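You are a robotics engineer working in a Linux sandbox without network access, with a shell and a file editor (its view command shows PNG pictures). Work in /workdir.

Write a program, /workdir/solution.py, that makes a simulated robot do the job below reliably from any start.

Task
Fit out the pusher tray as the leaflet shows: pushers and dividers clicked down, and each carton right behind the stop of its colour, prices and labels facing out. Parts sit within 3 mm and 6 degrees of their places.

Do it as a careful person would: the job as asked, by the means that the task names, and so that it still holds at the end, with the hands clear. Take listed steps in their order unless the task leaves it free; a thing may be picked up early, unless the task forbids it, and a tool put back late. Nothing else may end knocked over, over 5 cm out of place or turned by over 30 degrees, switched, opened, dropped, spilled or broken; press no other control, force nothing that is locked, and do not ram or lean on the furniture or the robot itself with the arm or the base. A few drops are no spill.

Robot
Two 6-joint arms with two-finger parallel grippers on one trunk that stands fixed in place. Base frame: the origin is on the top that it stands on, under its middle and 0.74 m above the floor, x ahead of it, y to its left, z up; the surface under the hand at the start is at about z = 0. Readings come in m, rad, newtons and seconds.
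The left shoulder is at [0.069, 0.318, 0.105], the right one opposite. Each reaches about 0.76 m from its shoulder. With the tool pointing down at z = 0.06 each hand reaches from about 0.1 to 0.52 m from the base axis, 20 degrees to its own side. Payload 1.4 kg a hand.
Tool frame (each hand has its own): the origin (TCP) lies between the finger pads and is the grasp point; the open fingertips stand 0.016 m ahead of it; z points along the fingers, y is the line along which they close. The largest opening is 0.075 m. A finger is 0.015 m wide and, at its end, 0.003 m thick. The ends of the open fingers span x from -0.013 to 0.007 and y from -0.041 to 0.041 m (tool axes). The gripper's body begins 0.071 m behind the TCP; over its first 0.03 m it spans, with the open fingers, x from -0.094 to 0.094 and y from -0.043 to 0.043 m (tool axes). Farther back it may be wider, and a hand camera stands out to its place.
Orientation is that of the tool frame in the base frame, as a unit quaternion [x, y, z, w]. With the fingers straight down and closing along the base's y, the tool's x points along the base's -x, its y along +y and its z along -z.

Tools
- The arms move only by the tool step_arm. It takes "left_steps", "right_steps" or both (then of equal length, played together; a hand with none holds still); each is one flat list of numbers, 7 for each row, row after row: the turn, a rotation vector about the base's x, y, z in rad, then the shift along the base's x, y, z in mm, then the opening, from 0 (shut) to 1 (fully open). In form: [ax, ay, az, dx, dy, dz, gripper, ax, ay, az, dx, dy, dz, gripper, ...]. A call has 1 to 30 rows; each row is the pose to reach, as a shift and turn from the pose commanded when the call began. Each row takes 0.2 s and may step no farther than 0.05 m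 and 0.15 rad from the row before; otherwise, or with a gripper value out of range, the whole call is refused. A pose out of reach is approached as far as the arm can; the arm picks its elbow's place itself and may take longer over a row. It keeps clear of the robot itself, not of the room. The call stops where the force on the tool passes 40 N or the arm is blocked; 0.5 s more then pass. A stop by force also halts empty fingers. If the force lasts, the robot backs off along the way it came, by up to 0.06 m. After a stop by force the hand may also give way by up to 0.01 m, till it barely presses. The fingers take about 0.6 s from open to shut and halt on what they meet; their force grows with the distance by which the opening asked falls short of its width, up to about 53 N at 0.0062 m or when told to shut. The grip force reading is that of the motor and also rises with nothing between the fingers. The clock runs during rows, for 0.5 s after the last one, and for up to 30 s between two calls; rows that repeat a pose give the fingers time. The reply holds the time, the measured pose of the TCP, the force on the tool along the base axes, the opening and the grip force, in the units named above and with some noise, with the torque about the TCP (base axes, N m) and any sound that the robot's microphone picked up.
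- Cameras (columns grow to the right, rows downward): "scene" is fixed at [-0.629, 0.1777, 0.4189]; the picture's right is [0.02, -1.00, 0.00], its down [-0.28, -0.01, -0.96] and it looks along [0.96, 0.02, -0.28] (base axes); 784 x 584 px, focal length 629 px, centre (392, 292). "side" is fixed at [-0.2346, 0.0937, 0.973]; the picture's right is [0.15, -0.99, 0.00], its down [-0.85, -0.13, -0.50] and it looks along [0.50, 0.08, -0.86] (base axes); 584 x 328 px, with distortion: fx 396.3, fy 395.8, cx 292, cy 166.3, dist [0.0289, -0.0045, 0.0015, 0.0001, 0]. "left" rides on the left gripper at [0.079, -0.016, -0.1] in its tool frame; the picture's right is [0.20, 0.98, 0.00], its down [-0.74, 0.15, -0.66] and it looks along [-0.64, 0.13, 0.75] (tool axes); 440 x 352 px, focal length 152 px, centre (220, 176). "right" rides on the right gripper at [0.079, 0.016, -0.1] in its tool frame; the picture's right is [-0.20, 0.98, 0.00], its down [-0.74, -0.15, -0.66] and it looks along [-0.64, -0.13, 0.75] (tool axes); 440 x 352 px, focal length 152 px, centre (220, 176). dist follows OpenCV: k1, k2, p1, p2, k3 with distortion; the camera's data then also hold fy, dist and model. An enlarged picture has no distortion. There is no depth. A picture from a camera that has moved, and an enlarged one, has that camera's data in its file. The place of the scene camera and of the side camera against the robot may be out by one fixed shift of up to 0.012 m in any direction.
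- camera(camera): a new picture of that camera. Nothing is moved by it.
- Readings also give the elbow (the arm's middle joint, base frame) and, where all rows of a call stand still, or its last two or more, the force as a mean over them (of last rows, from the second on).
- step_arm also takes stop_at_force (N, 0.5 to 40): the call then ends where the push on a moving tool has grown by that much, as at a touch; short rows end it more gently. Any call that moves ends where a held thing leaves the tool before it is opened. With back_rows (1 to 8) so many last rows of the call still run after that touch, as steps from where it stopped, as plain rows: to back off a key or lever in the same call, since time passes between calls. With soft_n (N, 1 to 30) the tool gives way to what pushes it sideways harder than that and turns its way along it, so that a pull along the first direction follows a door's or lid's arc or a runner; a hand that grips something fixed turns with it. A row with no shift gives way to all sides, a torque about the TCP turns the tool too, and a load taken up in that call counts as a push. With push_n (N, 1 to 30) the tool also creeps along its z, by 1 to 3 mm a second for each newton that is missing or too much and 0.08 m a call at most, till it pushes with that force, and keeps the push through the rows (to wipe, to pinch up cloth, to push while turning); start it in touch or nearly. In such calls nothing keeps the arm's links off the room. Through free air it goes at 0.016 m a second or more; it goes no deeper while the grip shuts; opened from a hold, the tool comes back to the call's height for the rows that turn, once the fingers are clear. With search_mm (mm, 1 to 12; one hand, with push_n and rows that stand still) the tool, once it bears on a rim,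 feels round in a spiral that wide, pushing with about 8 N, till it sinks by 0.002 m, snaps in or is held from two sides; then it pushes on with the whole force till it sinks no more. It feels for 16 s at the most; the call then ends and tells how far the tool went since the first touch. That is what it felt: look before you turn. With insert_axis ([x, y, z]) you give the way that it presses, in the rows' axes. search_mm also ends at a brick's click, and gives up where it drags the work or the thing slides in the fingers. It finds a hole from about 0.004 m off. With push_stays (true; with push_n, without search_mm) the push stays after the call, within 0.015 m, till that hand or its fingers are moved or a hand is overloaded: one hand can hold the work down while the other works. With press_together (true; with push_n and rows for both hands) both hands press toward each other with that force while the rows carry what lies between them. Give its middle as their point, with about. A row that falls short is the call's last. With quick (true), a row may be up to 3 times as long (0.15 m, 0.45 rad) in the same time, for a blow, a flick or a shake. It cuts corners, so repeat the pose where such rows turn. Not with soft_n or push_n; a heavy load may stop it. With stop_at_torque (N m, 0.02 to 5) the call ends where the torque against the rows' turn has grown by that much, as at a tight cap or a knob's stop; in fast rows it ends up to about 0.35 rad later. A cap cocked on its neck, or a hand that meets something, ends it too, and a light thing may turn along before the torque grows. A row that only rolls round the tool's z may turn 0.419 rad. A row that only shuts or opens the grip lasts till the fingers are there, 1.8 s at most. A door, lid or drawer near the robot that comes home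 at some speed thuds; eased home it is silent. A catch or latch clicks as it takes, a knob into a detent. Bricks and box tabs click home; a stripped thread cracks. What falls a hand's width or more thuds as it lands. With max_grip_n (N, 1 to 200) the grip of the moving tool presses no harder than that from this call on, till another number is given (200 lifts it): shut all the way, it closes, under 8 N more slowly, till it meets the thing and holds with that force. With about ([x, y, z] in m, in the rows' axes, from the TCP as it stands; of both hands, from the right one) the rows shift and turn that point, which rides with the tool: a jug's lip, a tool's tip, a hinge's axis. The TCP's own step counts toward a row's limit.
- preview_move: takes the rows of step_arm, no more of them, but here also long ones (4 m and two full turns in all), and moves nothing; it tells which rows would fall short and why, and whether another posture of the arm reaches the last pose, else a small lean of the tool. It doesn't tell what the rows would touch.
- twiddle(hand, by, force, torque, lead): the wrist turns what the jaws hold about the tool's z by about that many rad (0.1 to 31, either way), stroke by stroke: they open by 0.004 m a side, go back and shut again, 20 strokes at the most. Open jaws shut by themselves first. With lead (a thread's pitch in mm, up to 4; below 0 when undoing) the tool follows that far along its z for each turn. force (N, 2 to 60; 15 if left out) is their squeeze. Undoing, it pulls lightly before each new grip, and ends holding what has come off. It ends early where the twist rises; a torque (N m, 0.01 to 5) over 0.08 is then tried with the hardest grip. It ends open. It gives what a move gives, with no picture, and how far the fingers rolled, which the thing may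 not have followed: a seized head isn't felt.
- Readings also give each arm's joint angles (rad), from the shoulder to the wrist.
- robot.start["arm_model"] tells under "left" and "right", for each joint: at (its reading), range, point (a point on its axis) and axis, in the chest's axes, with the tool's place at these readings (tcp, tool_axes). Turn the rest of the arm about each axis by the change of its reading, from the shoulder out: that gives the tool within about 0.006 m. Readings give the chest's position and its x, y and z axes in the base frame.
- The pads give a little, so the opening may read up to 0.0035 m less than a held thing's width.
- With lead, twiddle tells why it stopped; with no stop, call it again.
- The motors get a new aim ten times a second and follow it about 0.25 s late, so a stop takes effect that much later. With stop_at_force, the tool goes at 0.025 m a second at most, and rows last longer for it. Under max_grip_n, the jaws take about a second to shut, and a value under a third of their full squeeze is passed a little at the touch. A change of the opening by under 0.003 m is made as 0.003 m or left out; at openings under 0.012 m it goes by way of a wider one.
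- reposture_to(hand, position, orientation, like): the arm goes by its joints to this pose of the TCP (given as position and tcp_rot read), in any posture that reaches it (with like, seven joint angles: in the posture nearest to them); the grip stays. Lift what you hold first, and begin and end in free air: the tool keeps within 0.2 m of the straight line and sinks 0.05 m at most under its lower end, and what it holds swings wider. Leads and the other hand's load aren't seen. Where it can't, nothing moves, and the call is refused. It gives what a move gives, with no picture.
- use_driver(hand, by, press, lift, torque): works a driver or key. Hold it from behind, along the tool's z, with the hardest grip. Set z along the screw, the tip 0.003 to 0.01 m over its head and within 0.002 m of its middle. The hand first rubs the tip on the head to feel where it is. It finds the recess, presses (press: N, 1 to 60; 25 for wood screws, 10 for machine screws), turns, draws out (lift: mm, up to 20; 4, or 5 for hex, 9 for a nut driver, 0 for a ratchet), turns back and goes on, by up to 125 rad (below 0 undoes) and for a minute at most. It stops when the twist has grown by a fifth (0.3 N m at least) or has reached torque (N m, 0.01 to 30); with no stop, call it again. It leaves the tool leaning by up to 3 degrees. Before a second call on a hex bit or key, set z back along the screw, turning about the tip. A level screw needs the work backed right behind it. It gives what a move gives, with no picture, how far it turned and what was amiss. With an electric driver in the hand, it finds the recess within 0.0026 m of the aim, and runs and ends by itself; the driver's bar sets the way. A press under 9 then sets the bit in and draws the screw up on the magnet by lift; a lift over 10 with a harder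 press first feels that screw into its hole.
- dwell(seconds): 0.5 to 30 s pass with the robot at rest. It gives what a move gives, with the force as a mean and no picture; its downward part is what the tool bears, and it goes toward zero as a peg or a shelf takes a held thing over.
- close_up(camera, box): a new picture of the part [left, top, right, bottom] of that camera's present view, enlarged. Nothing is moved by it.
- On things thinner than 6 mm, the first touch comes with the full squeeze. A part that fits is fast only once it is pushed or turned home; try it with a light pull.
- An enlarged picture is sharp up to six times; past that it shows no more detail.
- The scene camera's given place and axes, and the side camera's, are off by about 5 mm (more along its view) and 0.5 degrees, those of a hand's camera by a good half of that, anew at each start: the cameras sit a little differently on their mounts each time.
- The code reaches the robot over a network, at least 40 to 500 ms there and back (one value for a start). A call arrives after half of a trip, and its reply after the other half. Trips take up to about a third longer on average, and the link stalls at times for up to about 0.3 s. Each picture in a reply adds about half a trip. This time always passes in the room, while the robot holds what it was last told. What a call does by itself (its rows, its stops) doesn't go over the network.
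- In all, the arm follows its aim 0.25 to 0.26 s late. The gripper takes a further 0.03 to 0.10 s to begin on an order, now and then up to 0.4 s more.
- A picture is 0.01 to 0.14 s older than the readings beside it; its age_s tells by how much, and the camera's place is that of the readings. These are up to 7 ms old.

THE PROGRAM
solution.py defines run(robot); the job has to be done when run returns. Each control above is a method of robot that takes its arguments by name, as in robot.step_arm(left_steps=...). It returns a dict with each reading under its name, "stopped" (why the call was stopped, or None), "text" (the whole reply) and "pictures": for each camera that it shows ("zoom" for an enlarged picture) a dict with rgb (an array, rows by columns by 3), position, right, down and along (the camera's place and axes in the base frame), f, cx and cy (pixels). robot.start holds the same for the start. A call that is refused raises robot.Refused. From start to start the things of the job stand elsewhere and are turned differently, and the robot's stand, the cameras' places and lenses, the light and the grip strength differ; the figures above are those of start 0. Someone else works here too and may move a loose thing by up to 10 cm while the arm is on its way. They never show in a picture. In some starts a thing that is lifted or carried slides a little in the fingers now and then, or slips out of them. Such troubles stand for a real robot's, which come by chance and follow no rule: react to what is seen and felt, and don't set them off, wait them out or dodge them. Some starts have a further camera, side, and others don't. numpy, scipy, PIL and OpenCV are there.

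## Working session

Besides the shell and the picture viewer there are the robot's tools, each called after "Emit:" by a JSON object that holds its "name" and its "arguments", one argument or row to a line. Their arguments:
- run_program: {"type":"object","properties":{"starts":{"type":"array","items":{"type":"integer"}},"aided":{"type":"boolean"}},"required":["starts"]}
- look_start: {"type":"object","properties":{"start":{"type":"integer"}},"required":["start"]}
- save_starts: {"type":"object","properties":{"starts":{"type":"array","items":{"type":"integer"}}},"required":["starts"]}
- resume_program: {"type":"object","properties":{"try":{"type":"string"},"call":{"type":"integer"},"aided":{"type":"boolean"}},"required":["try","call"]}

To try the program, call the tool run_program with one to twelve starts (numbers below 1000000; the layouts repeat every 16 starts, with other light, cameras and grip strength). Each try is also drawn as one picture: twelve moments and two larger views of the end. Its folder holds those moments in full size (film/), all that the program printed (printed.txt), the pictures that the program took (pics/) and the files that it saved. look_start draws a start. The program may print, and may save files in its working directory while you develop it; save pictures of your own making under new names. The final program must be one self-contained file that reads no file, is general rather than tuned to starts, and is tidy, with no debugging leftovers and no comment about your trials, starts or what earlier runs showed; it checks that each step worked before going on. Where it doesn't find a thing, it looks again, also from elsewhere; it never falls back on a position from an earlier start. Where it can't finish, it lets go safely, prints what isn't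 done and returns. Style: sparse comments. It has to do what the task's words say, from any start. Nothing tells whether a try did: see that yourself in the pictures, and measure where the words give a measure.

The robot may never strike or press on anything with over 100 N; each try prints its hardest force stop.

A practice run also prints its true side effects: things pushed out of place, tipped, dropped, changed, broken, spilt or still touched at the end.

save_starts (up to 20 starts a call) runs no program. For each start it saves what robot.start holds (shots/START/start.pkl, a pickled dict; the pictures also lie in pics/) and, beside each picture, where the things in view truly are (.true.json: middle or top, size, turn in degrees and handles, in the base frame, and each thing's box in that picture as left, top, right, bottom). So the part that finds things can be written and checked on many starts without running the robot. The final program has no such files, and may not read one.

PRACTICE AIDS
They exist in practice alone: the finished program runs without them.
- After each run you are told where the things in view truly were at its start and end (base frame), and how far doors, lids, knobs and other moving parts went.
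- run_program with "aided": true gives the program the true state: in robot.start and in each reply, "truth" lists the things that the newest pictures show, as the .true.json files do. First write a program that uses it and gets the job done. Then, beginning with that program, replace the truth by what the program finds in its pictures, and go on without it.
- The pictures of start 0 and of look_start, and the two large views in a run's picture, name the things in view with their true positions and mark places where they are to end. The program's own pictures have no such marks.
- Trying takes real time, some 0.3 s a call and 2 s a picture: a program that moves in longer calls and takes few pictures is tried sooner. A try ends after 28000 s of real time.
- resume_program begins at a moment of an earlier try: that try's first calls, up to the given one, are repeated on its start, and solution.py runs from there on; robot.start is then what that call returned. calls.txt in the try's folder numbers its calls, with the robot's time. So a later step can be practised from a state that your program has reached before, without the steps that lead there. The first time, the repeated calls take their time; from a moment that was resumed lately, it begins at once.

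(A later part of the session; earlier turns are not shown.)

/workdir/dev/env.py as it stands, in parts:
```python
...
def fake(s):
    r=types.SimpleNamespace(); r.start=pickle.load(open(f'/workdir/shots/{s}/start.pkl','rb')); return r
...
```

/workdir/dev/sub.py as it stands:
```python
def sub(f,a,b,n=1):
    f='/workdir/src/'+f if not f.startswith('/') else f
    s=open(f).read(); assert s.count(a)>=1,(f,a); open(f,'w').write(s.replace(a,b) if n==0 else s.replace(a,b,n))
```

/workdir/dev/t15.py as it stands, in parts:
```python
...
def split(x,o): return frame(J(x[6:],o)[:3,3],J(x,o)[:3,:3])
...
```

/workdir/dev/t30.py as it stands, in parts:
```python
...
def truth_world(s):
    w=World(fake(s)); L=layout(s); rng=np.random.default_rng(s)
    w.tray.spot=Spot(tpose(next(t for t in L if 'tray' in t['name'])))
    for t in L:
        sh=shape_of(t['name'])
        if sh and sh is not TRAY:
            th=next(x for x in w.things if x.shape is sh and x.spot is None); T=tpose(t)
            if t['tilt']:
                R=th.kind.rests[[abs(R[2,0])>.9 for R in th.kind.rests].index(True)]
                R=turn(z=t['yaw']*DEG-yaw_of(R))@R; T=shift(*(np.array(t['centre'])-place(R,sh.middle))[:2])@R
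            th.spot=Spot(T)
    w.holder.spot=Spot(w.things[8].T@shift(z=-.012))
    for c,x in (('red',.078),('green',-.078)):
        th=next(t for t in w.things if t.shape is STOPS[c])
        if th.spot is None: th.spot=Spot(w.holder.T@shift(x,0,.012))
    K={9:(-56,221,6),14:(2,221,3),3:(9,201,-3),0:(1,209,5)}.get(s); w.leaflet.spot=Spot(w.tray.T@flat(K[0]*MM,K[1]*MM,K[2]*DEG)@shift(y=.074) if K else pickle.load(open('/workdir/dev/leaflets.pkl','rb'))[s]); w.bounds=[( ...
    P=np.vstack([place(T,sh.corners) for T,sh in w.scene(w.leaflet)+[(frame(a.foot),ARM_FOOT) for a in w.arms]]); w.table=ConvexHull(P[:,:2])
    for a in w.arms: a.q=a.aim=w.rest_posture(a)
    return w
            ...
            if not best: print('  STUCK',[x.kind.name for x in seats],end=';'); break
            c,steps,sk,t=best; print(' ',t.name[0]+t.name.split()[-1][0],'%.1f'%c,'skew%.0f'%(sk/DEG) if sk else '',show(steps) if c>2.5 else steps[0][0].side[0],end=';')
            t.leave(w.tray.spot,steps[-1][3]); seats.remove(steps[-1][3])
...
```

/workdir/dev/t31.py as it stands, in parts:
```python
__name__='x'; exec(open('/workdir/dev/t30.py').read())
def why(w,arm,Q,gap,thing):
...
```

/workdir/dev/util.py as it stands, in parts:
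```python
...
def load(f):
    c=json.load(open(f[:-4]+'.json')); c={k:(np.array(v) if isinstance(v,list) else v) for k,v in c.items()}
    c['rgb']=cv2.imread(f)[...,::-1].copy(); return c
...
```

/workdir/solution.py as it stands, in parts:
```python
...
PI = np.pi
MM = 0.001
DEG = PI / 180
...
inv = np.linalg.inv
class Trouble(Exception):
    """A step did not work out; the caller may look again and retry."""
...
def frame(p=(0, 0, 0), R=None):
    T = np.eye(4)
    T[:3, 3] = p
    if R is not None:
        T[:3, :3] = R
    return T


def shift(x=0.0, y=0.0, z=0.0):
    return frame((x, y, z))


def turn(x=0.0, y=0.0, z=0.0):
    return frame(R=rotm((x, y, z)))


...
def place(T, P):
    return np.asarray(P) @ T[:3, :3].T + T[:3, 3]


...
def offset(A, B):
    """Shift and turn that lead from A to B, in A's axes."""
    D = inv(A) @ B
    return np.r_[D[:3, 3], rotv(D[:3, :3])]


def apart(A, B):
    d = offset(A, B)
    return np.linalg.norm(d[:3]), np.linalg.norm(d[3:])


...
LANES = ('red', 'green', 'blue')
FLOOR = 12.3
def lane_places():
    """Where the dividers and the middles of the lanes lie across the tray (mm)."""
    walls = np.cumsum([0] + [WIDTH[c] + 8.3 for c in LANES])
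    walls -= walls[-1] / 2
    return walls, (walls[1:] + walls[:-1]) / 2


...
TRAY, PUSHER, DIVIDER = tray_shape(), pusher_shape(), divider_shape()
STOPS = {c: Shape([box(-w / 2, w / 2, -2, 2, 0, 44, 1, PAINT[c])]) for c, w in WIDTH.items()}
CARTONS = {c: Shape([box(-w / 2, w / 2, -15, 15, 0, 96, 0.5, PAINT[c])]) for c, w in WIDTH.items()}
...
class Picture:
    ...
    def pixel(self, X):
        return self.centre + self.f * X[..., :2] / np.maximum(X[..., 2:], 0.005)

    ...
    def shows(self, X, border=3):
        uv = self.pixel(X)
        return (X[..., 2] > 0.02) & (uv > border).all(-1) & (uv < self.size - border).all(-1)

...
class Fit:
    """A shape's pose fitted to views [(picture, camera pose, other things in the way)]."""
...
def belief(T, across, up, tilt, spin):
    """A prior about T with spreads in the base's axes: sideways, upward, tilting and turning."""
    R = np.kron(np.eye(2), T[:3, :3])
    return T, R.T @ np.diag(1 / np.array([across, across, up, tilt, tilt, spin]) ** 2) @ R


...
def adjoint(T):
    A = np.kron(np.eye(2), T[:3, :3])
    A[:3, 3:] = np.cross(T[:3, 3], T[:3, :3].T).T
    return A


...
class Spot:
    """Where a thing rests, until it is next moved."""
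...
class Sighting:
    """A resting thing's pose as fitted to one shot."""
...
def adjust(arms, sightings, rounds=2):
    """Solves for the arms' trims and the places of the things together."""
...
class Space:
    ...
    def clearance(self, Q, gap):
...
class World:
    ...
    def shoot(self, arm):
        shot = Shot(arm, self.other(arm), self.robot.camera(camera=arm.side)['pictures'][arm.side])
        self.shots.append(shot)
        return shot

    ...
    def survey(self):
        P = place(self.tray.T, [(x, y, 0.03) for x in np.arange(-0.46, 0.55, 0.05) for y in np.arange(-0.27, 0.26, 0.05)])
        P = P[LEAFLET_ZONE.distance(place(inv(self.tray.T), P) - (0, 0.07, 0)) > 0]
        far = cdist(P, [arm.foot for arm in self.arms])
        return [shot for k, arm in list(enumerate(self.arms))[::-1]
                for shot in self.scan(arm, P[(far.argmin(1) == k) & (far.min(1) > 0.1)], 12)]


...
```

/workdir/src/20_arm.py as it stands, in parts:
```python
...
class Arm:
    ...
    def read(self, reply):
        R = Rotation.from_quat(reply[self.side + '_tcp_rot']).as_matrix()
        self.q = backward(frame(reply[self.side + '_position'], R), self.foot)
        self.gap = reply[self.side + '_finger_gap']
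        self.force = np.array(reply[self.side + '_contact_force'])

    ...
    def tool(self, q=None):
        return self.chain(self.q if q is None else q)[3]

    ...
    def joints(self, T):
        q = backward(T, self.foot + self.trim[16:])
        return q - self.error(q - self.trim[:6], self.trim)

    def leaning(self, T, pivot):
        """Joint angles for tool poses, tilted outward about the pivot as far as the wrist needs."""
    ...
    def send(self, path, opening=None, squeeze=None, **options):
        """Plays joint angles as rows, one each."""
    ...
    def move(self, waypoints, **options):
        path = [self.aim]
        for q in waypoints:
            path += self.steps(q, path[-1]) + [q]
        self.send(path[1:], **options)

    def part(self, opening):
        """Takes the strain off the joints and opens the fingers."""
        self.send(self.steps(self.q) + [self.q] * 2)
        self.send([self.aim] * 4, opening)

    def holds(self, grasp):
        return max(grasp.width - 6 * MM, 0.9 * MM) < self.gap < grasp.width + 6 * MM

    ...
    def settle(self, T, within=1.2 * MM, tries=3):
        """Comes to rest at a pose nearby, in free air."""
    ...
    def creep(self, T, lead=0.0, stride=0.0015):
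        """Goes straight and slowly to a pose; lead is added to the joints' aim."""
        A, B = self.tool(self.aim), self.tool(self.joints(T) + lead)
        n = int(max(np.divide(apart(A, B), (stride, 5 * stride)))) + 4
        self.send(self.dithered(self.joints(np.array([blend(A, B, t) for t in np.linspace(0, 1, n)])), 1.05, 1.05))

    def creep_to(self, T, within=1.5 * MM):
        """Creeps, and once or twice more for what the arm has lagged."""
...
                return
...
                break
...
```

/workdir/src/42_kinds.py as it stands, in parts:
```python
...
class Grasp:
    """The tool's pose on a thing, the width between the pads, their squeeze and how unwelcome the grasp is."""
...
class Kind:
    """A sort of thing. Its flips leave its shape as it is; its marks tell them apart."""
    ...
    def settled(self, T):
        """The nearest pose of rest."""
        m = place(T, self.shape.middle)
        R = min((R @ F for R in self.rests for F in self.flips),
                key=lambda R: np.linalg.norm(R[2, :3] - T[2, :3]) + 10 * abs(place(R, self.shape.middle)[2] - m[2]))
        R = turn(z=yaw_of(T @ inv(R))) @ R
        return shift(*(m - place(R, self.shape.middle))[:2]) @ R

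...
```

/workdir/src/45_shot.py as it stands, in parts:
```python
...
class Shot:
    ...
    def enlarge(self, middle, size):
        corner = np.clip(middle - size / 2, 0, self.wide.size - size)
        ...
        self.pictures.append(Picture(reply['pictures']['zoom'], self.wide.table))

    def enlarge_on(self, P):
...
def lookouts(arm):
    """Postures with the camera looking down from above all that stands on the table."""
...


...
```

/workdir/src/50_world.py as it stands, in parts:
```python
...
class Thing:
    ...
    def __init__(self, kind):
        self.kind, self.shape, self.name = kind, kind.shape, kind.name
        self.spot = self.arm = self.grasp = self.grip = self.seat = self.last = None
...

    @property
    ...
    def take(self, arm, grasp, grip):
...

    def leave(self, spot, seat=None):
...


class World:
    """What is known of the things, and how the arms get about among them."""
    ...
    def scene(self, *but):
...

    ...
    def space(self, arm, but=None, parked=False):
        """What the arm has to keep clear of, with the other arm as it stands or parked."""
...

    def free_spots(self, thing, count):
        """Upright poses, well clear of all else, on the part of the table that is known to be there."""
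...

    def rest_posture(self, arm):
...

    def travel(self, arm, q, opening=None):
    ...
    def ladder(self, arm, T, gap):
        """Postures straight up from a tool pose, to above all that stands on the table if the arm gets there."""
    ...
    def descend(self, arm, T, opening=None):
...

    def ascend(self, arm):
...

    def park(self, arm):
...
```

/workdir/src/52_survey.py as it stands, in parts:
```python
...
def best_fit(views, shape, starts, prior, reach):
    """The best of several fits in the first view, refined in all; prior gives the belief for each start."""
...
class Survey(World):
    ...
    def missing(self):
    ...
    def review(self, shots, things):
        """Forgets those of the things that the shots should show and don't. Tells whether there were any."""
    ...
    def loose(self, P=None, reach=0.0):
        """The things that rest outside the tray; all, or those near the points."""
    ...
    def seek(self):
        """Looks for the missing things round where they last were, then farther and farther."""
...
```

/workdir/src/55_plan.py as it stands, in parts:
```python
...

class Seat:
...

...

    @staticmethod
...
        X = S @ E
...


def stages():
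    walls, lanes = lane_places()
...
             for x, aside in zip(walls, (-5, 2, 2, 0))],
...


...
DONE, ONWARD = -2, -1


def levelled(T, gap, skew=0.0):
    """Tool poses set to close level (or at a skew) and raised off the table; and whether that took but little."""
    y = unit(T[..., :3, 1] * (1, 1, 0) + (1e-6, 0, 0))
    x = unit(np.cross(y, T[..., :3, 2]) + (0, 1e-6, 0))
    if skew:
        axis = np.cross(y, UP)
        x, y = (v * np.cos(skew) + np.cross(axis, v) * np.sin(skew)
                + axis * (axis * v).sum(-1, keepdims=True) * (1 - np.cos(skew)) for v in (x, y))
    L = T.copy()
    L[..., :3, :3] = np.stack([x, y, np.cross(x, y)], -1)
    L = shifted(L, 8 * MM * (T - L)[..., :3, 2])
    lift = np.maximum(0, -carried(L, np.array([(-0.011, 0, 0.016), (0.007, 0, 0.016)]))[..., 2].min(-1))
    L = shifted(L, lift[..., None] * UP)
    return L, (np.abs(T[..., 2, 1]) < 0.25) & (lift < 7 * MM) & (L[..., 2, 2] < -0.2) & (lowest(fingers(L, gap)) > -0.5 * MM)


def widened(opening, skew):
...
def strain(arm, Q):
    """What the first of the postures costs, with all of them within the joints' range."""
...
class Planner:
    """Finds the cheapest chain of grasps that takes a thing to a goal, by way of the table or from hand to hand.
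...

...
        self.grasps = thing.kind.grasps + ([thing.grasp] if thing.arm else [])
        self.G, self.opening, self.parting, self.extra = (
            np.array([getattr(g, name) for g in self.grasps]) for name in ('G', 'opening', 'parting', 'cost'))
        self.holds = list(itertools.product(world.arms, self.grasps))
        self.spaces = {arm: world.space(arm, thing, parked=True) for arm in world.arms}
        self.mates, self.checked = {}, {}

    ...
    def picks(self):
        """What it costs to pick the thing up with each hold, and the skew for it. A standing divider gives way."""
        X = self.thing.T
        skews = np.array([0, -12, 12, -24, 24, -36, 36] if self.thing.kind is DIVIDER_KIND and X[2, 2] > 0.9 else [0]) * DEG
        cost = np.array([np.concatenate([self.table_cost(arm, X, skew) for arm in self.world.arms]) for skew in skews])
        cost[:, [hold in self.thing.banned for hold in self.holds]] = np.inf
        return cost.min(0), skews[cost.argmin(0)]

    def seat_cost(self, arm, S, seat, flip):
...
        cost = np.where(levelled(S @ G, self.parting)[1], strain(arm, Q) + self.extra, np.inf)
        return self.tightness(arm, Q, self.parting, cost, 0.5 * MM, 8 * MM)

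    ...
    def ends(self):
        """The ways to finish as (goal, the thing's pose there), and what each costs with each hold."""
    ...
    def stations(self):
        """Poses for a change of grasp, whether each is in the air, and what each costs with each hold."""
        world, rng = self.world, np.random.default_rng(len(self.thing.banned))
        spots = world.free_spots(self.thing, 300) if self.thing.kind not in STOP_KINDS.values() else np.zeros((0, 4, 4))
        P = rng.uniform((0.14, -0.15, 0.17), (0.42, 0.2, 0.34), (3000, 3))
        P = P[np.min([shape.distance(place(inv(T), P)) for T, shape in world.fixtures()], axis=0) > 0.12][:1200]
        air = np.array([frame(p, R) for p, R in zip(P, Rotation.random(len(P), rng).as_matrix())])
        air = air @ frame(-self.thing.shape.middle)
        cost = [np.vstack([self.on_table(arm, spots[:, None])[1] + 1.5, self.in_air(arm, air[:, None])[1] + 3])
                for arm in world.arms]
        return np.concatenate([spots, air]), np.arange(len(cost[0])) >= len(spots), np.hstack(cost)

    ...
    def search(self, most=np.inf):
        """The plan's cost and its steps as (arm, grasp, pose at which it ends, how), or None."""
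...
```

```bash
cd /workdir; python3 - <<'E'
exec(open('dev/sub.py').read())
f='55_plan.py'
s=open('src/'+f).read(); i=s.index('class Seat'); j=s.index('def levelled')
s=s[:i]+'''class Seat:
    """A place in the tray, the offsets by which a part comes in, and how far below it the hand may aim (mm)."""

    def __init__(self, kind, at, entry, push):
        self.kind, self.at, self.push = kind, shift(*np.array(at) * MM), push * MM
        self.entry = [shift(*np.array(e) * MM) for e in entry]

    @staticmethod
    def posture(arm, S, E, G):
        X = S @ E
        return arm.leaning(X @ G, X[:3, 3]) if E[2, 3] > 0.03 else arm.joints(X @ G)


def stages():
    walls, lanes = lane_places()
    return [[Seat(PUSHER_KIND, (x, 0, FLOOR), [(0, 0, 20)], 6) for x in lanes],
            [Seat(DIVIDER_KIND, (x, 0, FLOOR), [(aside, 0, 82), (aside / 3, 0, 20)], 38)
             for x, aside in zip(walls, (-5, 2, 2, 0))],
            [Seat(STOP_KINDS[c], (x, -90.7, FLOOR), [(0, 0, 23)], 14) for x, c in zip(lanes, LANES)],
            [Seat(CARTON_KINDS[c], (x, -73, 22.3), [(0, 42, 54), (0, 42, 8), (0, 9, 5)], 0) for x, c in zip(lanes, LANES)]]


STAGES = stages()
DONE, ONWARD = -2, -1


'''+s[j:].replace('DONE, ONWARD = -2, -1\n\n\n','')
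open('src/'+f,'w').write(s)
sub(f,'''        G, poses = flip @ self.G, [S @ E for E in seat.entry + [shift(z=0.04)]]
        Q = np.array([arm.joints(S @ G)] + [arm.leaning(X @ G, X[:3, 3]) for X in poses])
''','''        G = flip @ self.G
        Q = np.array([seat.posture(arm, S, E, G) for E in [np.eye(4), *seat.entry, shift(z=0.04)]])
''')
sub(f,'''    def __init__(self, world, thing, goals, banned=()):
        self.world, self.thing, self.goals, self.banned = world, thing, goals, banned''','''    def __init__(self, world, thing, goals):
        self.world, self.thing, self.goals = world, thing, goals''')
sub(f,'hold in self.banned','hold in self.thing.banned'); sub(f,'len(self.banned)','len(self.thing.banned)')
sub('50_world.py','self.seat = self.last = None\n','self.seat = self.last = None\n        self.banned, self.match = [], 0.0\n')
sub('20_arm.py','''        """Creeps, and once or twice more for what the arm has lagged."""
        self.creep(T)
        for _ in range(2):
            miss = apart(T, self.tool())[0]
            log('   creep', offset(T, self.tool()) * U, self.force)  #D
            if miss < within or np.linalg.norm(self.force) > 6:
                break
            self.creep(T, self.aim - self.q)
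''','''        """Creeps, and once or twice more for what the arm has lagged."""
        for n in range(3):
            self.creep(T, (self.aim - self.q) * (n > 0))
            log('   creep', (self.tool() - T)[:3, 3] * 1e3, offset(T, self.tool())[3:] / DEG, 'lag', (self.tool() - self.tool(self.aim))[:3, 3] * 1e3, self.force)  #D
            if apart(T, self.tool())[0] < within:
                return
            if apart(self.tool(self.aim), self.tool())[0] > 0.013:
                break
        if apart(T, self.tool())[0] > 0.007:
            raise Trouble(f'something is in the way of the {self.side} hand')
''')
E
cat > src/60_job.py <<'E'
# ---------------------------------------------------------------- handling the parts

POKES = np.array([turn(z=yaw * DEG) @ turn(y=tilt * DEG) @ turn(z=roll * DEG) @ turn(x=PI) @ shift(0.002, 0, -0.016)
                  for yaw in range(0, 360, 30) for tilt in (0, 15, 30, 45) for roll in (0, 90, 180, 270)])


def nearby(T, step, heights=(0,)):
    return [shift(x, y, z) @ T for x, y in itertools.product((0, -step, step), repeat=2) for z in heights]


class Hands(Survey):
    """The single steps: pick up, put down, hand over, fit in and press home."""

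    def look_at(self, arm, thing):
        shot = self.shoot(arm)
        shot.enlarge_on(place(thing.T, thing.shape.corners))
        return shot

    def confirm(self, thing, shot):
        """Where the shot has a resting thing, for the hand that took it."""
        fit = best_fit(shot.views(self.scene(thing)), thing.shape, nearby(thing.T, 5 * MM),
                       lambda S: belief(S, 0.006, 0.002, 0.012, 0.06), 5)
        log('   confirm', thing.name, '%.2f' % fit.score, round(fit.seen), offset(thing.T, fit.T) * U)  #D
        keep('confirm', shot, fit)  #D
        if fit.score < 0.4:
            thing.leave(None)
            raise Trouble(f'the {thing.name} is not where it was')
        if self.review([shot], [t for t in self.loose(thing.T[None, :3, 3], 0.15) if t is not thing]):
            raise Trouble(f'something near the {thing.name} has moved')
        return fit

    def check_grip(self, thing, shot):
        """Fits a held thing, which may have slid between the pads."""
        arm, grasp = thing.arm, thing.grasp
        if not arm.holds(grasp):
            raise Trouble(f'the {thing.name} has slipped out')
        H, views = arm.tool(shot.q), shot.views(self.scene(thing))

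        def prior(T):
            A = adjoint(inv(H) @ T)
            return T, A.T @ np.diag(np.array([0.003, 0.0015, 0.003, 0.012, 0.04, 0.012]) ** -2) @ A

        fit = Fit(views, thing.shape, H @ thing.grip, prior(H @ thing.grip), (3.5, 2.5, 2, 1.5, 1, 0.7))
        if fit.score < max(0.55, thing.match - 0.12):
            starts = [H @ shift(x * MM, 0, z * MM) @ turn(y=a * DEG) @ thing.grip
                      for x in (-7, 0, 7) for z in (-6, 0, 6, 12) for a in (-14, -7, 0, 7, 14)]
            fit = max(fit, best_fit(views, thing.shape, starts, prior, 5), key=lambda f: f.score + 0.08 * (f is fit))
        log('   grip', '%.2f' % fit.score, round(fit.seen), offset(inv(thing.grip), inv(fit.T) @ H) * U, 'gap %.1f' % (arm.gap * 1e3))  #D
        keep('grip', shot, fit)  #D
        thing.match, thing.grip = fit.score, inv(H) @ fit.T
        thing.grasp = Grasp(inv(thing.grip), grasp.width, grasp.squeeze, 0.0)

    def shut(self, arm, grasp, thing):
        arm.send([arm.aim] * 4, 0.0, grasp.squeeze)
        log('   shut gap %.1f' % (arm.gap * 1e3), arm.force)  #D
        if not arm.holds(grasp):
            arm.part(grasp.opening)
            raise Trouble(f'the {arm.side} hand did not get hold of the {thing.name}')

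    def withdraw(self, arm, opening):
        """Lets go and rises clear."""
        arm.part(opening)
        arm.creep(shift(z=0.03) @ arm.tool(), stride=0.003)

    def pick(self, thing, arm, grasp, skew):
        thing.banned.append((arm, grasp))
        opening = widened(grasp.opening, skew)
        self.descend(arm, shift(z=0.07) @ levelled(thing.T @ grasp.G, opening, skew)[0], opening)
        shot = self.look_at(arm, thing)
        fit = self.confirm(thing, shot)
        self.sightings.append(Sighting(shot, thing.spot, fit))
        X = fit.T @ grasp.G
        T = levelled(X, opening, skew)[0]
        arm.settle(shift(z=0.03) @ T, 2.5 * MM)
        arm.creep_to(T)
        self.shut(arm, grasp, thing)
        raised = (arm.tool() - X)[2, 3] * (not skew)
        thing.take(arm, grasp, inv(shift(z=raised) @ X) @ fit.T)
        thing.banned, thing.match = [], 0.0
        arm.creep(shift(z=0.022) @ arm.tool(), stride=0.002)
        self.ascend(arm)
        self.check_grip(thing, self.shoot(arm))

    def put(self, thing, X):
        arm = thing.arm
        self.descend(arm, shift(z=0.05) @ X @ inv(thing.grip))
        self.check_grip(thing, self.shoot(arm))
        T = X @ inv(thing.grip)
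        arm.settle(shift(z=0.02) @ T, 2.5 * MM)
        arm.creep_to(shift(z=0.004) @ T)
        arm.creep(shift(z=-0.004) @ T, arm.aim - arm.q)
        opening = thing.grasp.opening
        thing.leave(Spot(thing.kind.settled(thing.T)))
        self.withdraw(arm, opening)
        self.ascend(arm)

    def hand_over(self, thing, X, taker, grasp):
        giver = thing.arm
        self.park(taker)
        thing.banned.append((taker, grasp))
        self.travel(giver, giver.joints(X @ inv(thing.grip)))
        giver.settle(X @ inv(thing.grip), 3 * MM)
        self.check_grip(thing, self.shoot(giver))
        self.travel(taker, taker.joints(thing.T @ grasp.G @ shift(z=-0.07)), grasp.opening)
        shot = self.look_at(taker, thing)
        fit = best_fit(shot.views(self.scene(thing)), thing.shape, nearby(thing.T, 6 * MM, (-6 * MM, 0, 6 * MM)),
                       lambda S: belief(S, 0.006, 0.006, 0.025, 0.025), 5)
        log('   offered', '%.2f' % fit.score, round(fit.seen), offset(thing.T, fit.T) * U)  #D
        keep('offered', shot, fit)  #D
        T = (fit.T if fit.score > 0.35 else thing.T) @ grasp.G
        taker.settle(T @ shift(z=-0.035), 2.5 * MM)
        taker.creep_to(T)
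        self.shut(taker, grasp, thing)
        opening = thing.grasp.opening
        thing.take(taker, grasp, inv(grasp.G))
        thing.banned, thing.match = [], 0.0
        giver.part(opening)
        giver.creep(giver.tool() @ shift(z=-0.07), stride=0.004)
        self.check_grip(thing, self.shoot(taker))
        self.travel(giver, self.rest_posture(giver))

    def sight(self, arm, seat):
        """A shot of a seat, and the tray as fitted to it."""
        shot, T = self.shoot(arm), self.tray.T
        long = seat.kind.shape.radius > 0.08
        for P in place(inv(shot.C) @ T @ seat.at, [(0, -0.085, 0.01), (0, 0.085, 0.01)] if long else [(0, 0, 0.025)]):
            if shot.wide.shows(P, 10) and shot.wide.pixel(P)[1] < 0.68 * shot.wide.size[1]:
                shot.enlarge(shot.wide.pixel(P), shot.wide.size / (3 if long else 2.5))
        if arm.load:
            self.check_grip(arm.load, shot)
        views = shot.views(self.scene(self.tray))
        fit = best_fit(views, TRAY, nearby(T, 3 * MM), lambda S: belief(S, 0.004, 0.003, 0.01, 0.01), 3.5)
        log('   tray', '%.2f' % fit.score, round(fit.seen), offset(T, fit.T) * U)  #D
        keep('tray', shot, fit)  #D
        if fit.score < 0.3:
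            raise Trouble('the tray is not made out')
        return shot, fit

    def fit_in(self, thing, seat, X):
        arm, S = thing.arm, self.tray.T @ seat.at
        flip = inv(S) @ X

        def over(E):
            return arm.tool(seat.posture(arm, S, E, flip @ inv(thing.grip)))

        self.descend(arm, over(shift(z=0.02) @ seat.entry[0]))
        S = self.sight(arm, seat)[1].T @ seat.at
        for k, E in enumerate(seat.entry):
            if k:
                arm.creep_to(over(E))
            if k < 2:
                arm.settle(over(E))
                S = self.sight(arm, seat)[1].T @ seat.at
                if apart(over(E), arm.tool())[0] > 1.0 * MM:
                    arm.settle(over(E))
        arm.snapped = False
        for attempt in range(4):
            if self.push_in(arm, seat, over(np.eye(4))):
                break
            arm.creep_to(over(seat.entry[-1]), 3 * MM)
            arm.settle(over(seat.entry[-1]))
            S = self.sight(arm, seat)[1].T @ seat.at
            arm.settle(over(seat.entry[-1]), 0.8 * MM)
        else:
            raise Trouble(f'the {thing.name} does not go in')
        opening = thing.grasp.parting
        thing.leave(self.tray.spot, seat)
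        self.withdraw(arm, opening)
        arm.move(self.ladder(arm, arm.tool(arm.aim), arm.gap)[:3])
        if thing.kind is PUSHER_KIND and not arm.snapped:
            self.press(thing, arm)
        else:
            self.check_seat(thing, *self.sight(arm, seat))
            self.ascend(arm)

    def push_in(self, arm, seat, T):
        """Lowers the held part into its seat. False if it lands on a rim, or a divider fails to snap."""
        if not seat.push:
            arm.creep_to(shift(z=0.002) @ T, 1.0 * MM)
            arm.creep(shift(z=-0.003) @ T, arm.aim - arm.q)
            return True
        arm.creep_to(shift(z=seat.entry[-1][2, 3] - 0.007) @ T, 1.0 * MM)
        lead = arm.aim - arm.q
        for depth in np.arange(0.005, seat.push, 0.008):
            arm.creep(shift(z=-depth) @ T, lead)
            log('   push', depth, (arm.tool() - T)[:3, 3] * 1e3, arm.force, arm.snapped)  #D
            if arm.snapped or np.linalg.norm(arm.force) > 30:
                break
            if (arm.tool() - T)[2, 3] > 0.005:
                return False
        return arm.snapped or seat.kind is not DIVIDER_KIND

    def check_seat(self, thing, shot, tray):
        S = tray.T @ thing.seat.at
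        starts = [S @ shift(0, y, z) for y, z in ((0, 0), (0.005, 0), (0.01, 0), (-0.004, 0), (0, 0.005), (0, 0.01))]
        views = shot.views(self.scene(thing))
        seated = Fit(views, thing.shape, S, belief(S, 0.002, 0.001, 0.01, 0.02), (2.5, 2, 1.5, 1, 0.7))
        fit = best_fit(views, thing.shape, starts, lambda T: belief(T, 0.003, 0.002, 0.04, 0.04), 4)
        fit = fit if fit.score > seated.score + 0.1 else seated
        off, askew = apart(S @ frame(thing.shape.middle), fit.T @ frame(thing.shape.middle))
        log('   seated?', thing.name, '%.2f' % seated.score, '%.2f' % fit.score, round(fit.seen), offset(S, fit.T) * U)  #D
        keep('seated', shot, fit)  #D
        if fit.seen > 25 and (fit.score < 0.3 or off > 2.5 * MM or askew > 4.5 * DEG):
            thing.leave(Spot(self.tray.T @ inv(tray.T) @ fit.T) if fit.score > 0.45 else None)
            raise Trouble(f'the {thing.name} does not sit right')
        self.sightings.append(Sighting(shot, self.tray.spot, tray))

    def press(self, thing, last):
        """Presses a pusher home with shut fingertips on its track."""
        point, options = shift(0, -0.012, 0.01), []
        for arm in self.arms:
            poses = [shift(z=z) @ thing.T @ point @ POKES for z in (0, 0.014, 0.04)]
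            Q = np.array([arm.joints(T) for T in poses])
            cost = strain(arm, Q) + 2 * (arm is not last) + 0.3 * np.abs(Q[0] - arm.q).sum(1)
            for i in np.argsort(cost)[:25]:
                if self.space(arm, parked=True).clearance(Q[1:, i], 0.0).min() > 0.009:
                    options.append((cost[i], arm, POKES[i]))
        seat = thing.seat
        thing.leave(Spot(thing.T))
        if not options:
            raise Trouble('no fingertip gets to the pusher')
        _, arm, poke = min(options, key=lambda option: option[0])
        self.ascend(last)
        self.descend(arm, shift(z=0.045) @ thing.T @ point @ poke, 0.0)
        shot, tray = self.sight(arm, seat)
        thing.leave(self.tray.spot, seat)
        self.check_seat(thing, shot, tray)
        thing.leave(Spot(thing.T))
        T, arm.snapped = tray.T @ seat.at @ point @ poke, False
        arm.settle(shift(z=0.02) @ T, 2.5 * MM)
        for depth in np.arange(0.016, 0.065, 0.006):
            arm.creep(shift(z=-depth) @ T, stride=0.003)
            log('   press', depth, (arm.tool() - T)[:3, 3] * 1e3, arm.force, arm.snapped)  #D
            if arm.snapped or np.linalg.norm(arm.force) > 33:
                break
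        arm.creep(shift(z=0.03) @ T, stride=0.006)
        if arm.snapped:
            thing.leave(self.tray.spot, seat)
        self.ascend(arm)
        if not arm.snapped:
            raise Trouble('the pusher has not clicked')


# ---------------------------------------------------------------- the job

class Job(Hands):
    def free(self, seats):
        return [seat for seat in seats if not any(t.seat is seat for t in self.things)]

    def hindrance(self, thing, seat, seats):
        """How hard the seats of other kinds are to get at with this one filled."""
        spot, total = thing.spot, 0.0
        thing.spot, thing.seat = self.tray.spot, seat
        for other in seats:
            if other.kind is not thing.kind:
                later = next(t for t in self.things if t.kind is other.kind)
                total += min(Planner(self, later, [other]).ends[1].min(), 30)
        thing.spot, thing.seat = spot, None
        return total

    def cheapest(self, seats, most=np.inf):
        """The cost of the best plan for one of the seats, its thing and the seats open to that."""
        best = most, None, None
        for thing in self.things:
            goals = [seat for seat in seats if seat.kind is thing.kind]
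            if goals and thing.spot and not thing.seat:
                extra = self.hindrance(thing, goals[0], seats) / 2
                plan = Planner(self, thing, goals).search(best[0] - extra)
                if plan:
                    best = plan[0] + extra, thing, goals
        return best

    def choose(self, seats):
        """The next thing to move and where to: into the tray, or out of the way of what is to go there."""
        cost, *choice = self.cheapest(seats)
        wanted = [t for t in self.loose() if any(seat.kind is t.kind for seat in seats)]
        P = np.array([t.T[:3, 3] for t in wanted] + [(self.tray.T @ seat.at)[:3, 3] for seat in seats])
        for blocker in self.loose(P, 0.16) if cost > 8 else ():
            if blocker.kind in CARTON_KINDS.values() or blocker.kind is DIVIDER_KIND:
                spot, blocker.spot = blocker.spot, None
                relieved = self.cheapest(seats, min(cost, 30) - 3.5)
                blocker.spot = spot
                if relieved[1]:
                    spots = self.free_spots(blocker, 400)
                    away = cdist(spots[:, :3, 3], np.vstack([P, self.tray.T[:3, 3]])).min(1) > 0.22
                    spots = spots[away][np.argsort(np.linalg.norm((spots[away] - spot.T)[:, :3, 3], axis=1))[:24]]
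                    plan = len(spots) and Planner(self, blocker, list(spots)).search(cost - relieved[0])
                    if plan:
                        cost, choice = relieved[0] + max(plan[0], 3.5), (blocker, list(spots))
        if not choice[0]:
            for thing in wanted:
                thing.banned = []
            raise Trouble('no way was found to fit the next part')
        return choice

    def carry(self, thing, goals):
        for _ in range(8):
            plan = Planner(self, thing, goals).search()
            if not plan:
                raise Trouble(f'no way was found for the {thing.name}')
            _, ((arm, grasp, X, how), *rest), skew = plan
            log('STEP', thing.name, 'held' if thing.arm else thing.T[:3, 3] * 1e3, '%.1f' % plan[0], show(plan[1]), round(skew / DEG))  #D
            if not thing.arm:
                self.pick(thing, arm, grasp, skew)
            elif isinstance(how, Seat):
                return self.fit_in(thing, how, X)
            elif rest and how == 'air':
                self.hand_over(thing, X, *rest[0][:2])
            else:
                self.put(thing, X)
                if not rest:
                    return
            checkpoint(self)  #D

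    def recover(self):
        for arm in self.arms:
            if arm.load:
                arm.send([arm.aim] * 3, 0.0)
                if not arm.holds(arm.load.grasp):
                    arm.load.leave(None)
            self.ascend(arm)

    def advance(self, seats):
        held = [t for t in self.things if t.arm]
        if held:
            goals = [seat for seat in seats if seat.kind is held[0].kind]
            self.carry(held[0], goals or list(self.free_spots(held[0], 30)))
        else:
            self.seek()
            self.carry(*self.choose(seats))
            adjust(self.arms, self.sightings)

    def work(self):
        setbacks = 0
        while any(map(self.free, STAGES)) and setbacks < 20:
            checkpoint(self)  #D
            try:
                self.advance(next(filter(None, map(self.free, STAGES))))
            except Trouble as trouble:
                print(f'Trying again: {trouble}.')
                log('TROUBLE', trouble); halt(self)  #D
                setbacks += 1
                self.recover()
        for arm in self.arms:
            self.park(arm)


E
cat > dev/dbg.py <<'E'
import pickle, time, os, json
np.set_printoptions(linewidth=200, suppress=True, precision=1)
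U = np.array([1e3] * 3 + [1 / DEG] * 3)
T0 = time.time(); CALLS = [0]; TROUBLES = [0]; MAXTROUBLE = 99; STOP = [lambda job: False]
class Halt(Exception): pass
def log(*a):
    with open('log.txt', 'a') as f: print('%4d c%d' % (time.time() - T0, CALLS[0]), *a, file=f)
def log_reply(arm, reply):
    extra = ' '.join(l for l in reply['text'].split('\n') if not l.startswith(('left', 'right', 'chest', 'clock')))
    if reply['stopped'] or extra.strip() or np.linalg.norm(arm.force) > 16: log('   reply', arm.side, arm.force, reply['stopped'], extra[:300])
def show(steps):
    return ' '.join('%s[%s w%.0f t%.0f]%s'%(a.side[0],','.join('%.0f'%v for v in g.G[:3,3]*1e3),g.width*1e3,np.arccos(-g.G[2,2])/DEG,h if isinstance(h,str) else '') for a,g,X,h in steps)
def keep(name, shot, fit):
    os.makedirs('fits', exist_ok=True); ims = []
    for p in shot.pictures:
        im = cv2.resize(p.rgb.clip(0, 255).astype('u1'), (550, 440), interpolation=cv2.INTER_CUBIC); k = 550 / p.size[0]
        for e in fit.edges:
            if e.pic is p:
                for u, d, w, sc in zip(e.found - e.miss[:, None] * e.normal, e.miss, e.clear, e.scale):
                    cv2.circle(im, tuple(np.round((u * k - .5) * 8).astype(int)), 9, (0, 255, 0) if abs(d) < np.hypot(.8, .00035 * sc) and w > 0 else (255, 0, 0), -1, cv2.LINE_AA, 3)
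        ims.append(im)
    cv2.imwrite('fits/%04d_%s.jpg' % (CALLS[0], name), np.hstack(ims)[..., ::-1])
def halt(job):
    TROUBLES[0] += 1
    if TROUBLES[0] > MAXTROUBLE: raise Halt()
class Counted:
    def __init__(s, r): s.r, s.start, s.Refused = r, r.start, r.Refused
    def __getattr__(s, n):
        def f(**k):
            CALLS[0] += 1; o = getattr(s.r, n)(**k)
            if n == 'camera' and o.get('truth'):
                with open('truth.jsonl', 'a') as g: print(json.dumps([CALLS[0], [{a: b for a, b in t.items() if a in ('name', 'centre', 'yaw', 'tilt')} for t in o['truth']]]), file=g)
            return o
        return f
def singles(robot):
    D = {k: v for k, v in globals().items() if isinstance(v, (type, Kind, Shape)) and getattr(v, '__module__', '') == Kind.__module__}
    for c in LANES: D.update({'sk' + c: STOP_KINDS[c], 'ck' + c: CARTON_KINDS[c], 's' + c: STOPS[c], 'c' + c: CARTONS[c]})
    for i, st in enumerate(STAGES):
        for j, s in enumerate(st): D['seat%d%d' % (i, j)] = s
    D['robot'] = robot; return D
def dump(obj, robot, f):
    ids = {id(v): k for k, v in singles(robot).items()}
    class P(pickle.Pickler):
        def persistent_id(s, o): return 'none' if isinstance(o, Picture) else ids.get(id(o))
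    P(open(f, 'wb')).dump(obj)
def undump(f, robot):
    D = {**singles(robot), 'none': None}
    class Q(pickle.Unpickler):
        def persistent_load(s, k): return D[k]
    return Q(open(f, 'rb')).load()
def checkpoint(job):
    os.makedirs('ck', exist_ok=True); L, job.lookouts = job.lookouts, None
    dump(job, job.robot, 'ck/%d.pkl' % CALLS[0]); job.lookouts = L; log('CK')
    if STOP[0](job): raise Halt()
def restore(robot, run, call):
    import glob
    job = undump(glob.glob('/workdir/runs/%s_*/ck/%d.pkl' % (run, call))[0], robot); job.lookouts = {a: lookouts(a) for a in job.arms}; CALLS[0] = call; return job
E
cat > dev/r0.py <<'E'
def run(robot):
    robot = Counted(robot)
    try:
        job = restore(robot, *RESUME) if RESUME else Job(robot)
        if not RESUME: job.survey(); log('missing', [t.name for t in job.missing()])
        job.work()
        print('left:', [s.kind.name for st in STAGES for s in job.free(st)])
    except Halt: print('halted')
E
cat > dev/b.sh <<'E'
#!/bin/bash
# usage: b.sh "python settings"
cd /workdir; (cat src/*.py dev/dbg.py; echo "RESUME = None"; echo "$1"; cat dev/r0.py) > solution.py; python3 -c "import ast;ast.parse(open('solution.py').read())" && python3 -m pyflakes solution.py 2>/dev/null | grep -i "undefined" ; wc -l solution.py
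E
chmod +x dev/b.sh; sed -i '/self.raw = \[data\]  #D/d;/self.raw.append/d' src/45_shot.py
cat > dev/t35.py <<'E'
__name__='x'; src=open('/workdir/dev/t30.py').read().replace('w=World(fake(s))','w=Job(fake(s))'); exec(src)
for s in map(int,sys.argv[1:]):
    w=truth_world(s); t0=time.time(); print('==',s,end='')
    for seats in STAGES:
        while w.free(seats):
            try: t,g=w.choose(w.free(seats))
            except Trouble: print('  STUCK',[x.kind.name for x in w.free(seats)],end=';'); break
            c,steps,sk=Planner(w,t,g).search(); print(' ',t.name[0]+t.name.split()[-1][0],'%.1f'%c,'skew%.0f'%(sk/DEG) if sk else '',show(steps) if c>3 and len(steps)>1 or c>5 else steps[0][0].side[0],end=';')
            if isinstance(steps[-1][3],Seat): t.leave(w.tray.spot,steps[-1][3])
            else: t.leave(Spot(steps[-1][2])); print('MOVED',end='')
    print(' %.0fs'%(time.time()-t0),flush=True)
E
(timeout 570 python3 dev/t35.py 0 1 2 3 4 5 6 7 > /tmp/a.txt 2>&1 &  timeout 570 python3 dev/t35.py 15 8 9 10 11 12 13 14 > /tmp/b.txt 2>&1; wait); cat /tmp/a.txt /tmp/b.txt
```

```text
== 0  pp 0.9  l;  pp 3.3  r;  pp 4.3  r[0,63,28 w25 t15]table l[0,65,28 w25 t0];  dd 1.0  l;  dd 1.3  l;  dd 1.4  l;  dd 3.9 skew36 l;  bs 0.6  l;  gs 0.6  l;  rs 1.4  l;  gc 0.0  l;  rc 0.0  l;  bc 0.3  l; 13s
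== 1  pp 0.9  l;  pp 0.9  l;  pp 3.9  r[0,67,28 w25 t15]table l[0,65,28 w25 t0];  dd 1.0  l;  dd 1.0  l;  dd 1.0  l;  dd 1.4  l;  gs 0.6  l;  bs 0.6  l;  rs 1.4  l;  bc 0.0  l;  rc 0.1  l;  gc 0.6  l; 12s
== 2  pp 0.9  l;  pp 0.9  l;  pp 3.9  r[0,65,28 w25 t0]table l[0,65,28 w25 t0];  dd 1.4  l;  dd 2.2 skew12 l;  dd 2.2 skew12 l;  dd 3.7 skew-36 l;  bs 0.6  l;  gs 0.6  l;  rs 1.4  l;  bc 0.1  l;  rc 0.2  l;  gc 4.3  l[7,0,85 w30 t15]table l[2,0,85 w30 t15]; 18s
== 3  pp 0.9  l;  pp 3.2  r;  pp 5.1  l[0,67,28 w25 t15]table l[0,63,28 w25 t15];  dd 1.0  l;  dd 2.5  l;  dd 3.2 skew24 l;  dd 9.6  l[11,3,26 w52 t90]air r[0,27,42 w3 t15];  bs 0.6  l;  gs 0.7  l;  rs 1.4  l;  gc 0.0  l;  bc 0.2  l;  rc 3.0  r[-0,0,85 w30 t0]table l[-0,0,85 w30 t0]; 38s
== 4  pp 0.9  l;  pp 1.7  l;  pp 5.1  r[0,63,28 w25 t15]table l[0,63,28 w25 t15];  dd 2.1  l;  dd 2.8  l;  dd 3.2 skew24 l;  dd 3.8 skew12 l;  bs 0.6  l;  gs 0.6  l;  rs 1.4  l;  bc 0.0  l;  rc 1.0  l;  gc 3.5  l[-0,0,85 w30 t0]table l[2,0,85 w30 t15]; 20s
== 5  pp 1.1  l;  pp 1.4  l;  pp 2.8  l;  dd 1.0  l;  dd 1.3  l;  dd 1.3  l;  dd 1.3  l;  gs 2.4  l;  rs 2.9  l;  bs 15.2  l[-0,0,42 w4 t0]air r[-8,0,8 w4 t105]air l[-2,0,42 w4 t15];  bc 0.1  l;  rc 0.3  l;  gc 3.6  l; 175s
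== 6  pp 0.9  l;  pp 0.9  l;  pp 4.2  l[0,67,28 w25 t15]table l[0,63,28 w25 t15];  dd 1.1  l;  dd 2.4 skew12 l;  dd 2.3 skew12 l;  dd 2.9  l;  bs 0.6  l;  rs 1.4  l;  gs 1.6  l;  gc 0.0  l;  bc 0.2  l;  rc 0.1  l; 15s
== 7  pp 1.1  r;  pp 4.3  r[0,63,28 w25 t15]table l[0,65,28 w25 t0];  pp 10.4  l[0,-48,18 w28 t15]table l[0,65,28 w25 t0];  dd 1.0  l;  dd 1.0  l;  dd 1.0  l;  dd 1.0  l;  rs 1.5  l;  bs 2.2  l;  gs 5.2  l[-3,0,49 w4 t15];  gc 0.0  l;  rc 1.3  r;  bc 3.0  r[-0,0,85 w30 t0]table l[-0,0,85 w30 t0]; 59s
```

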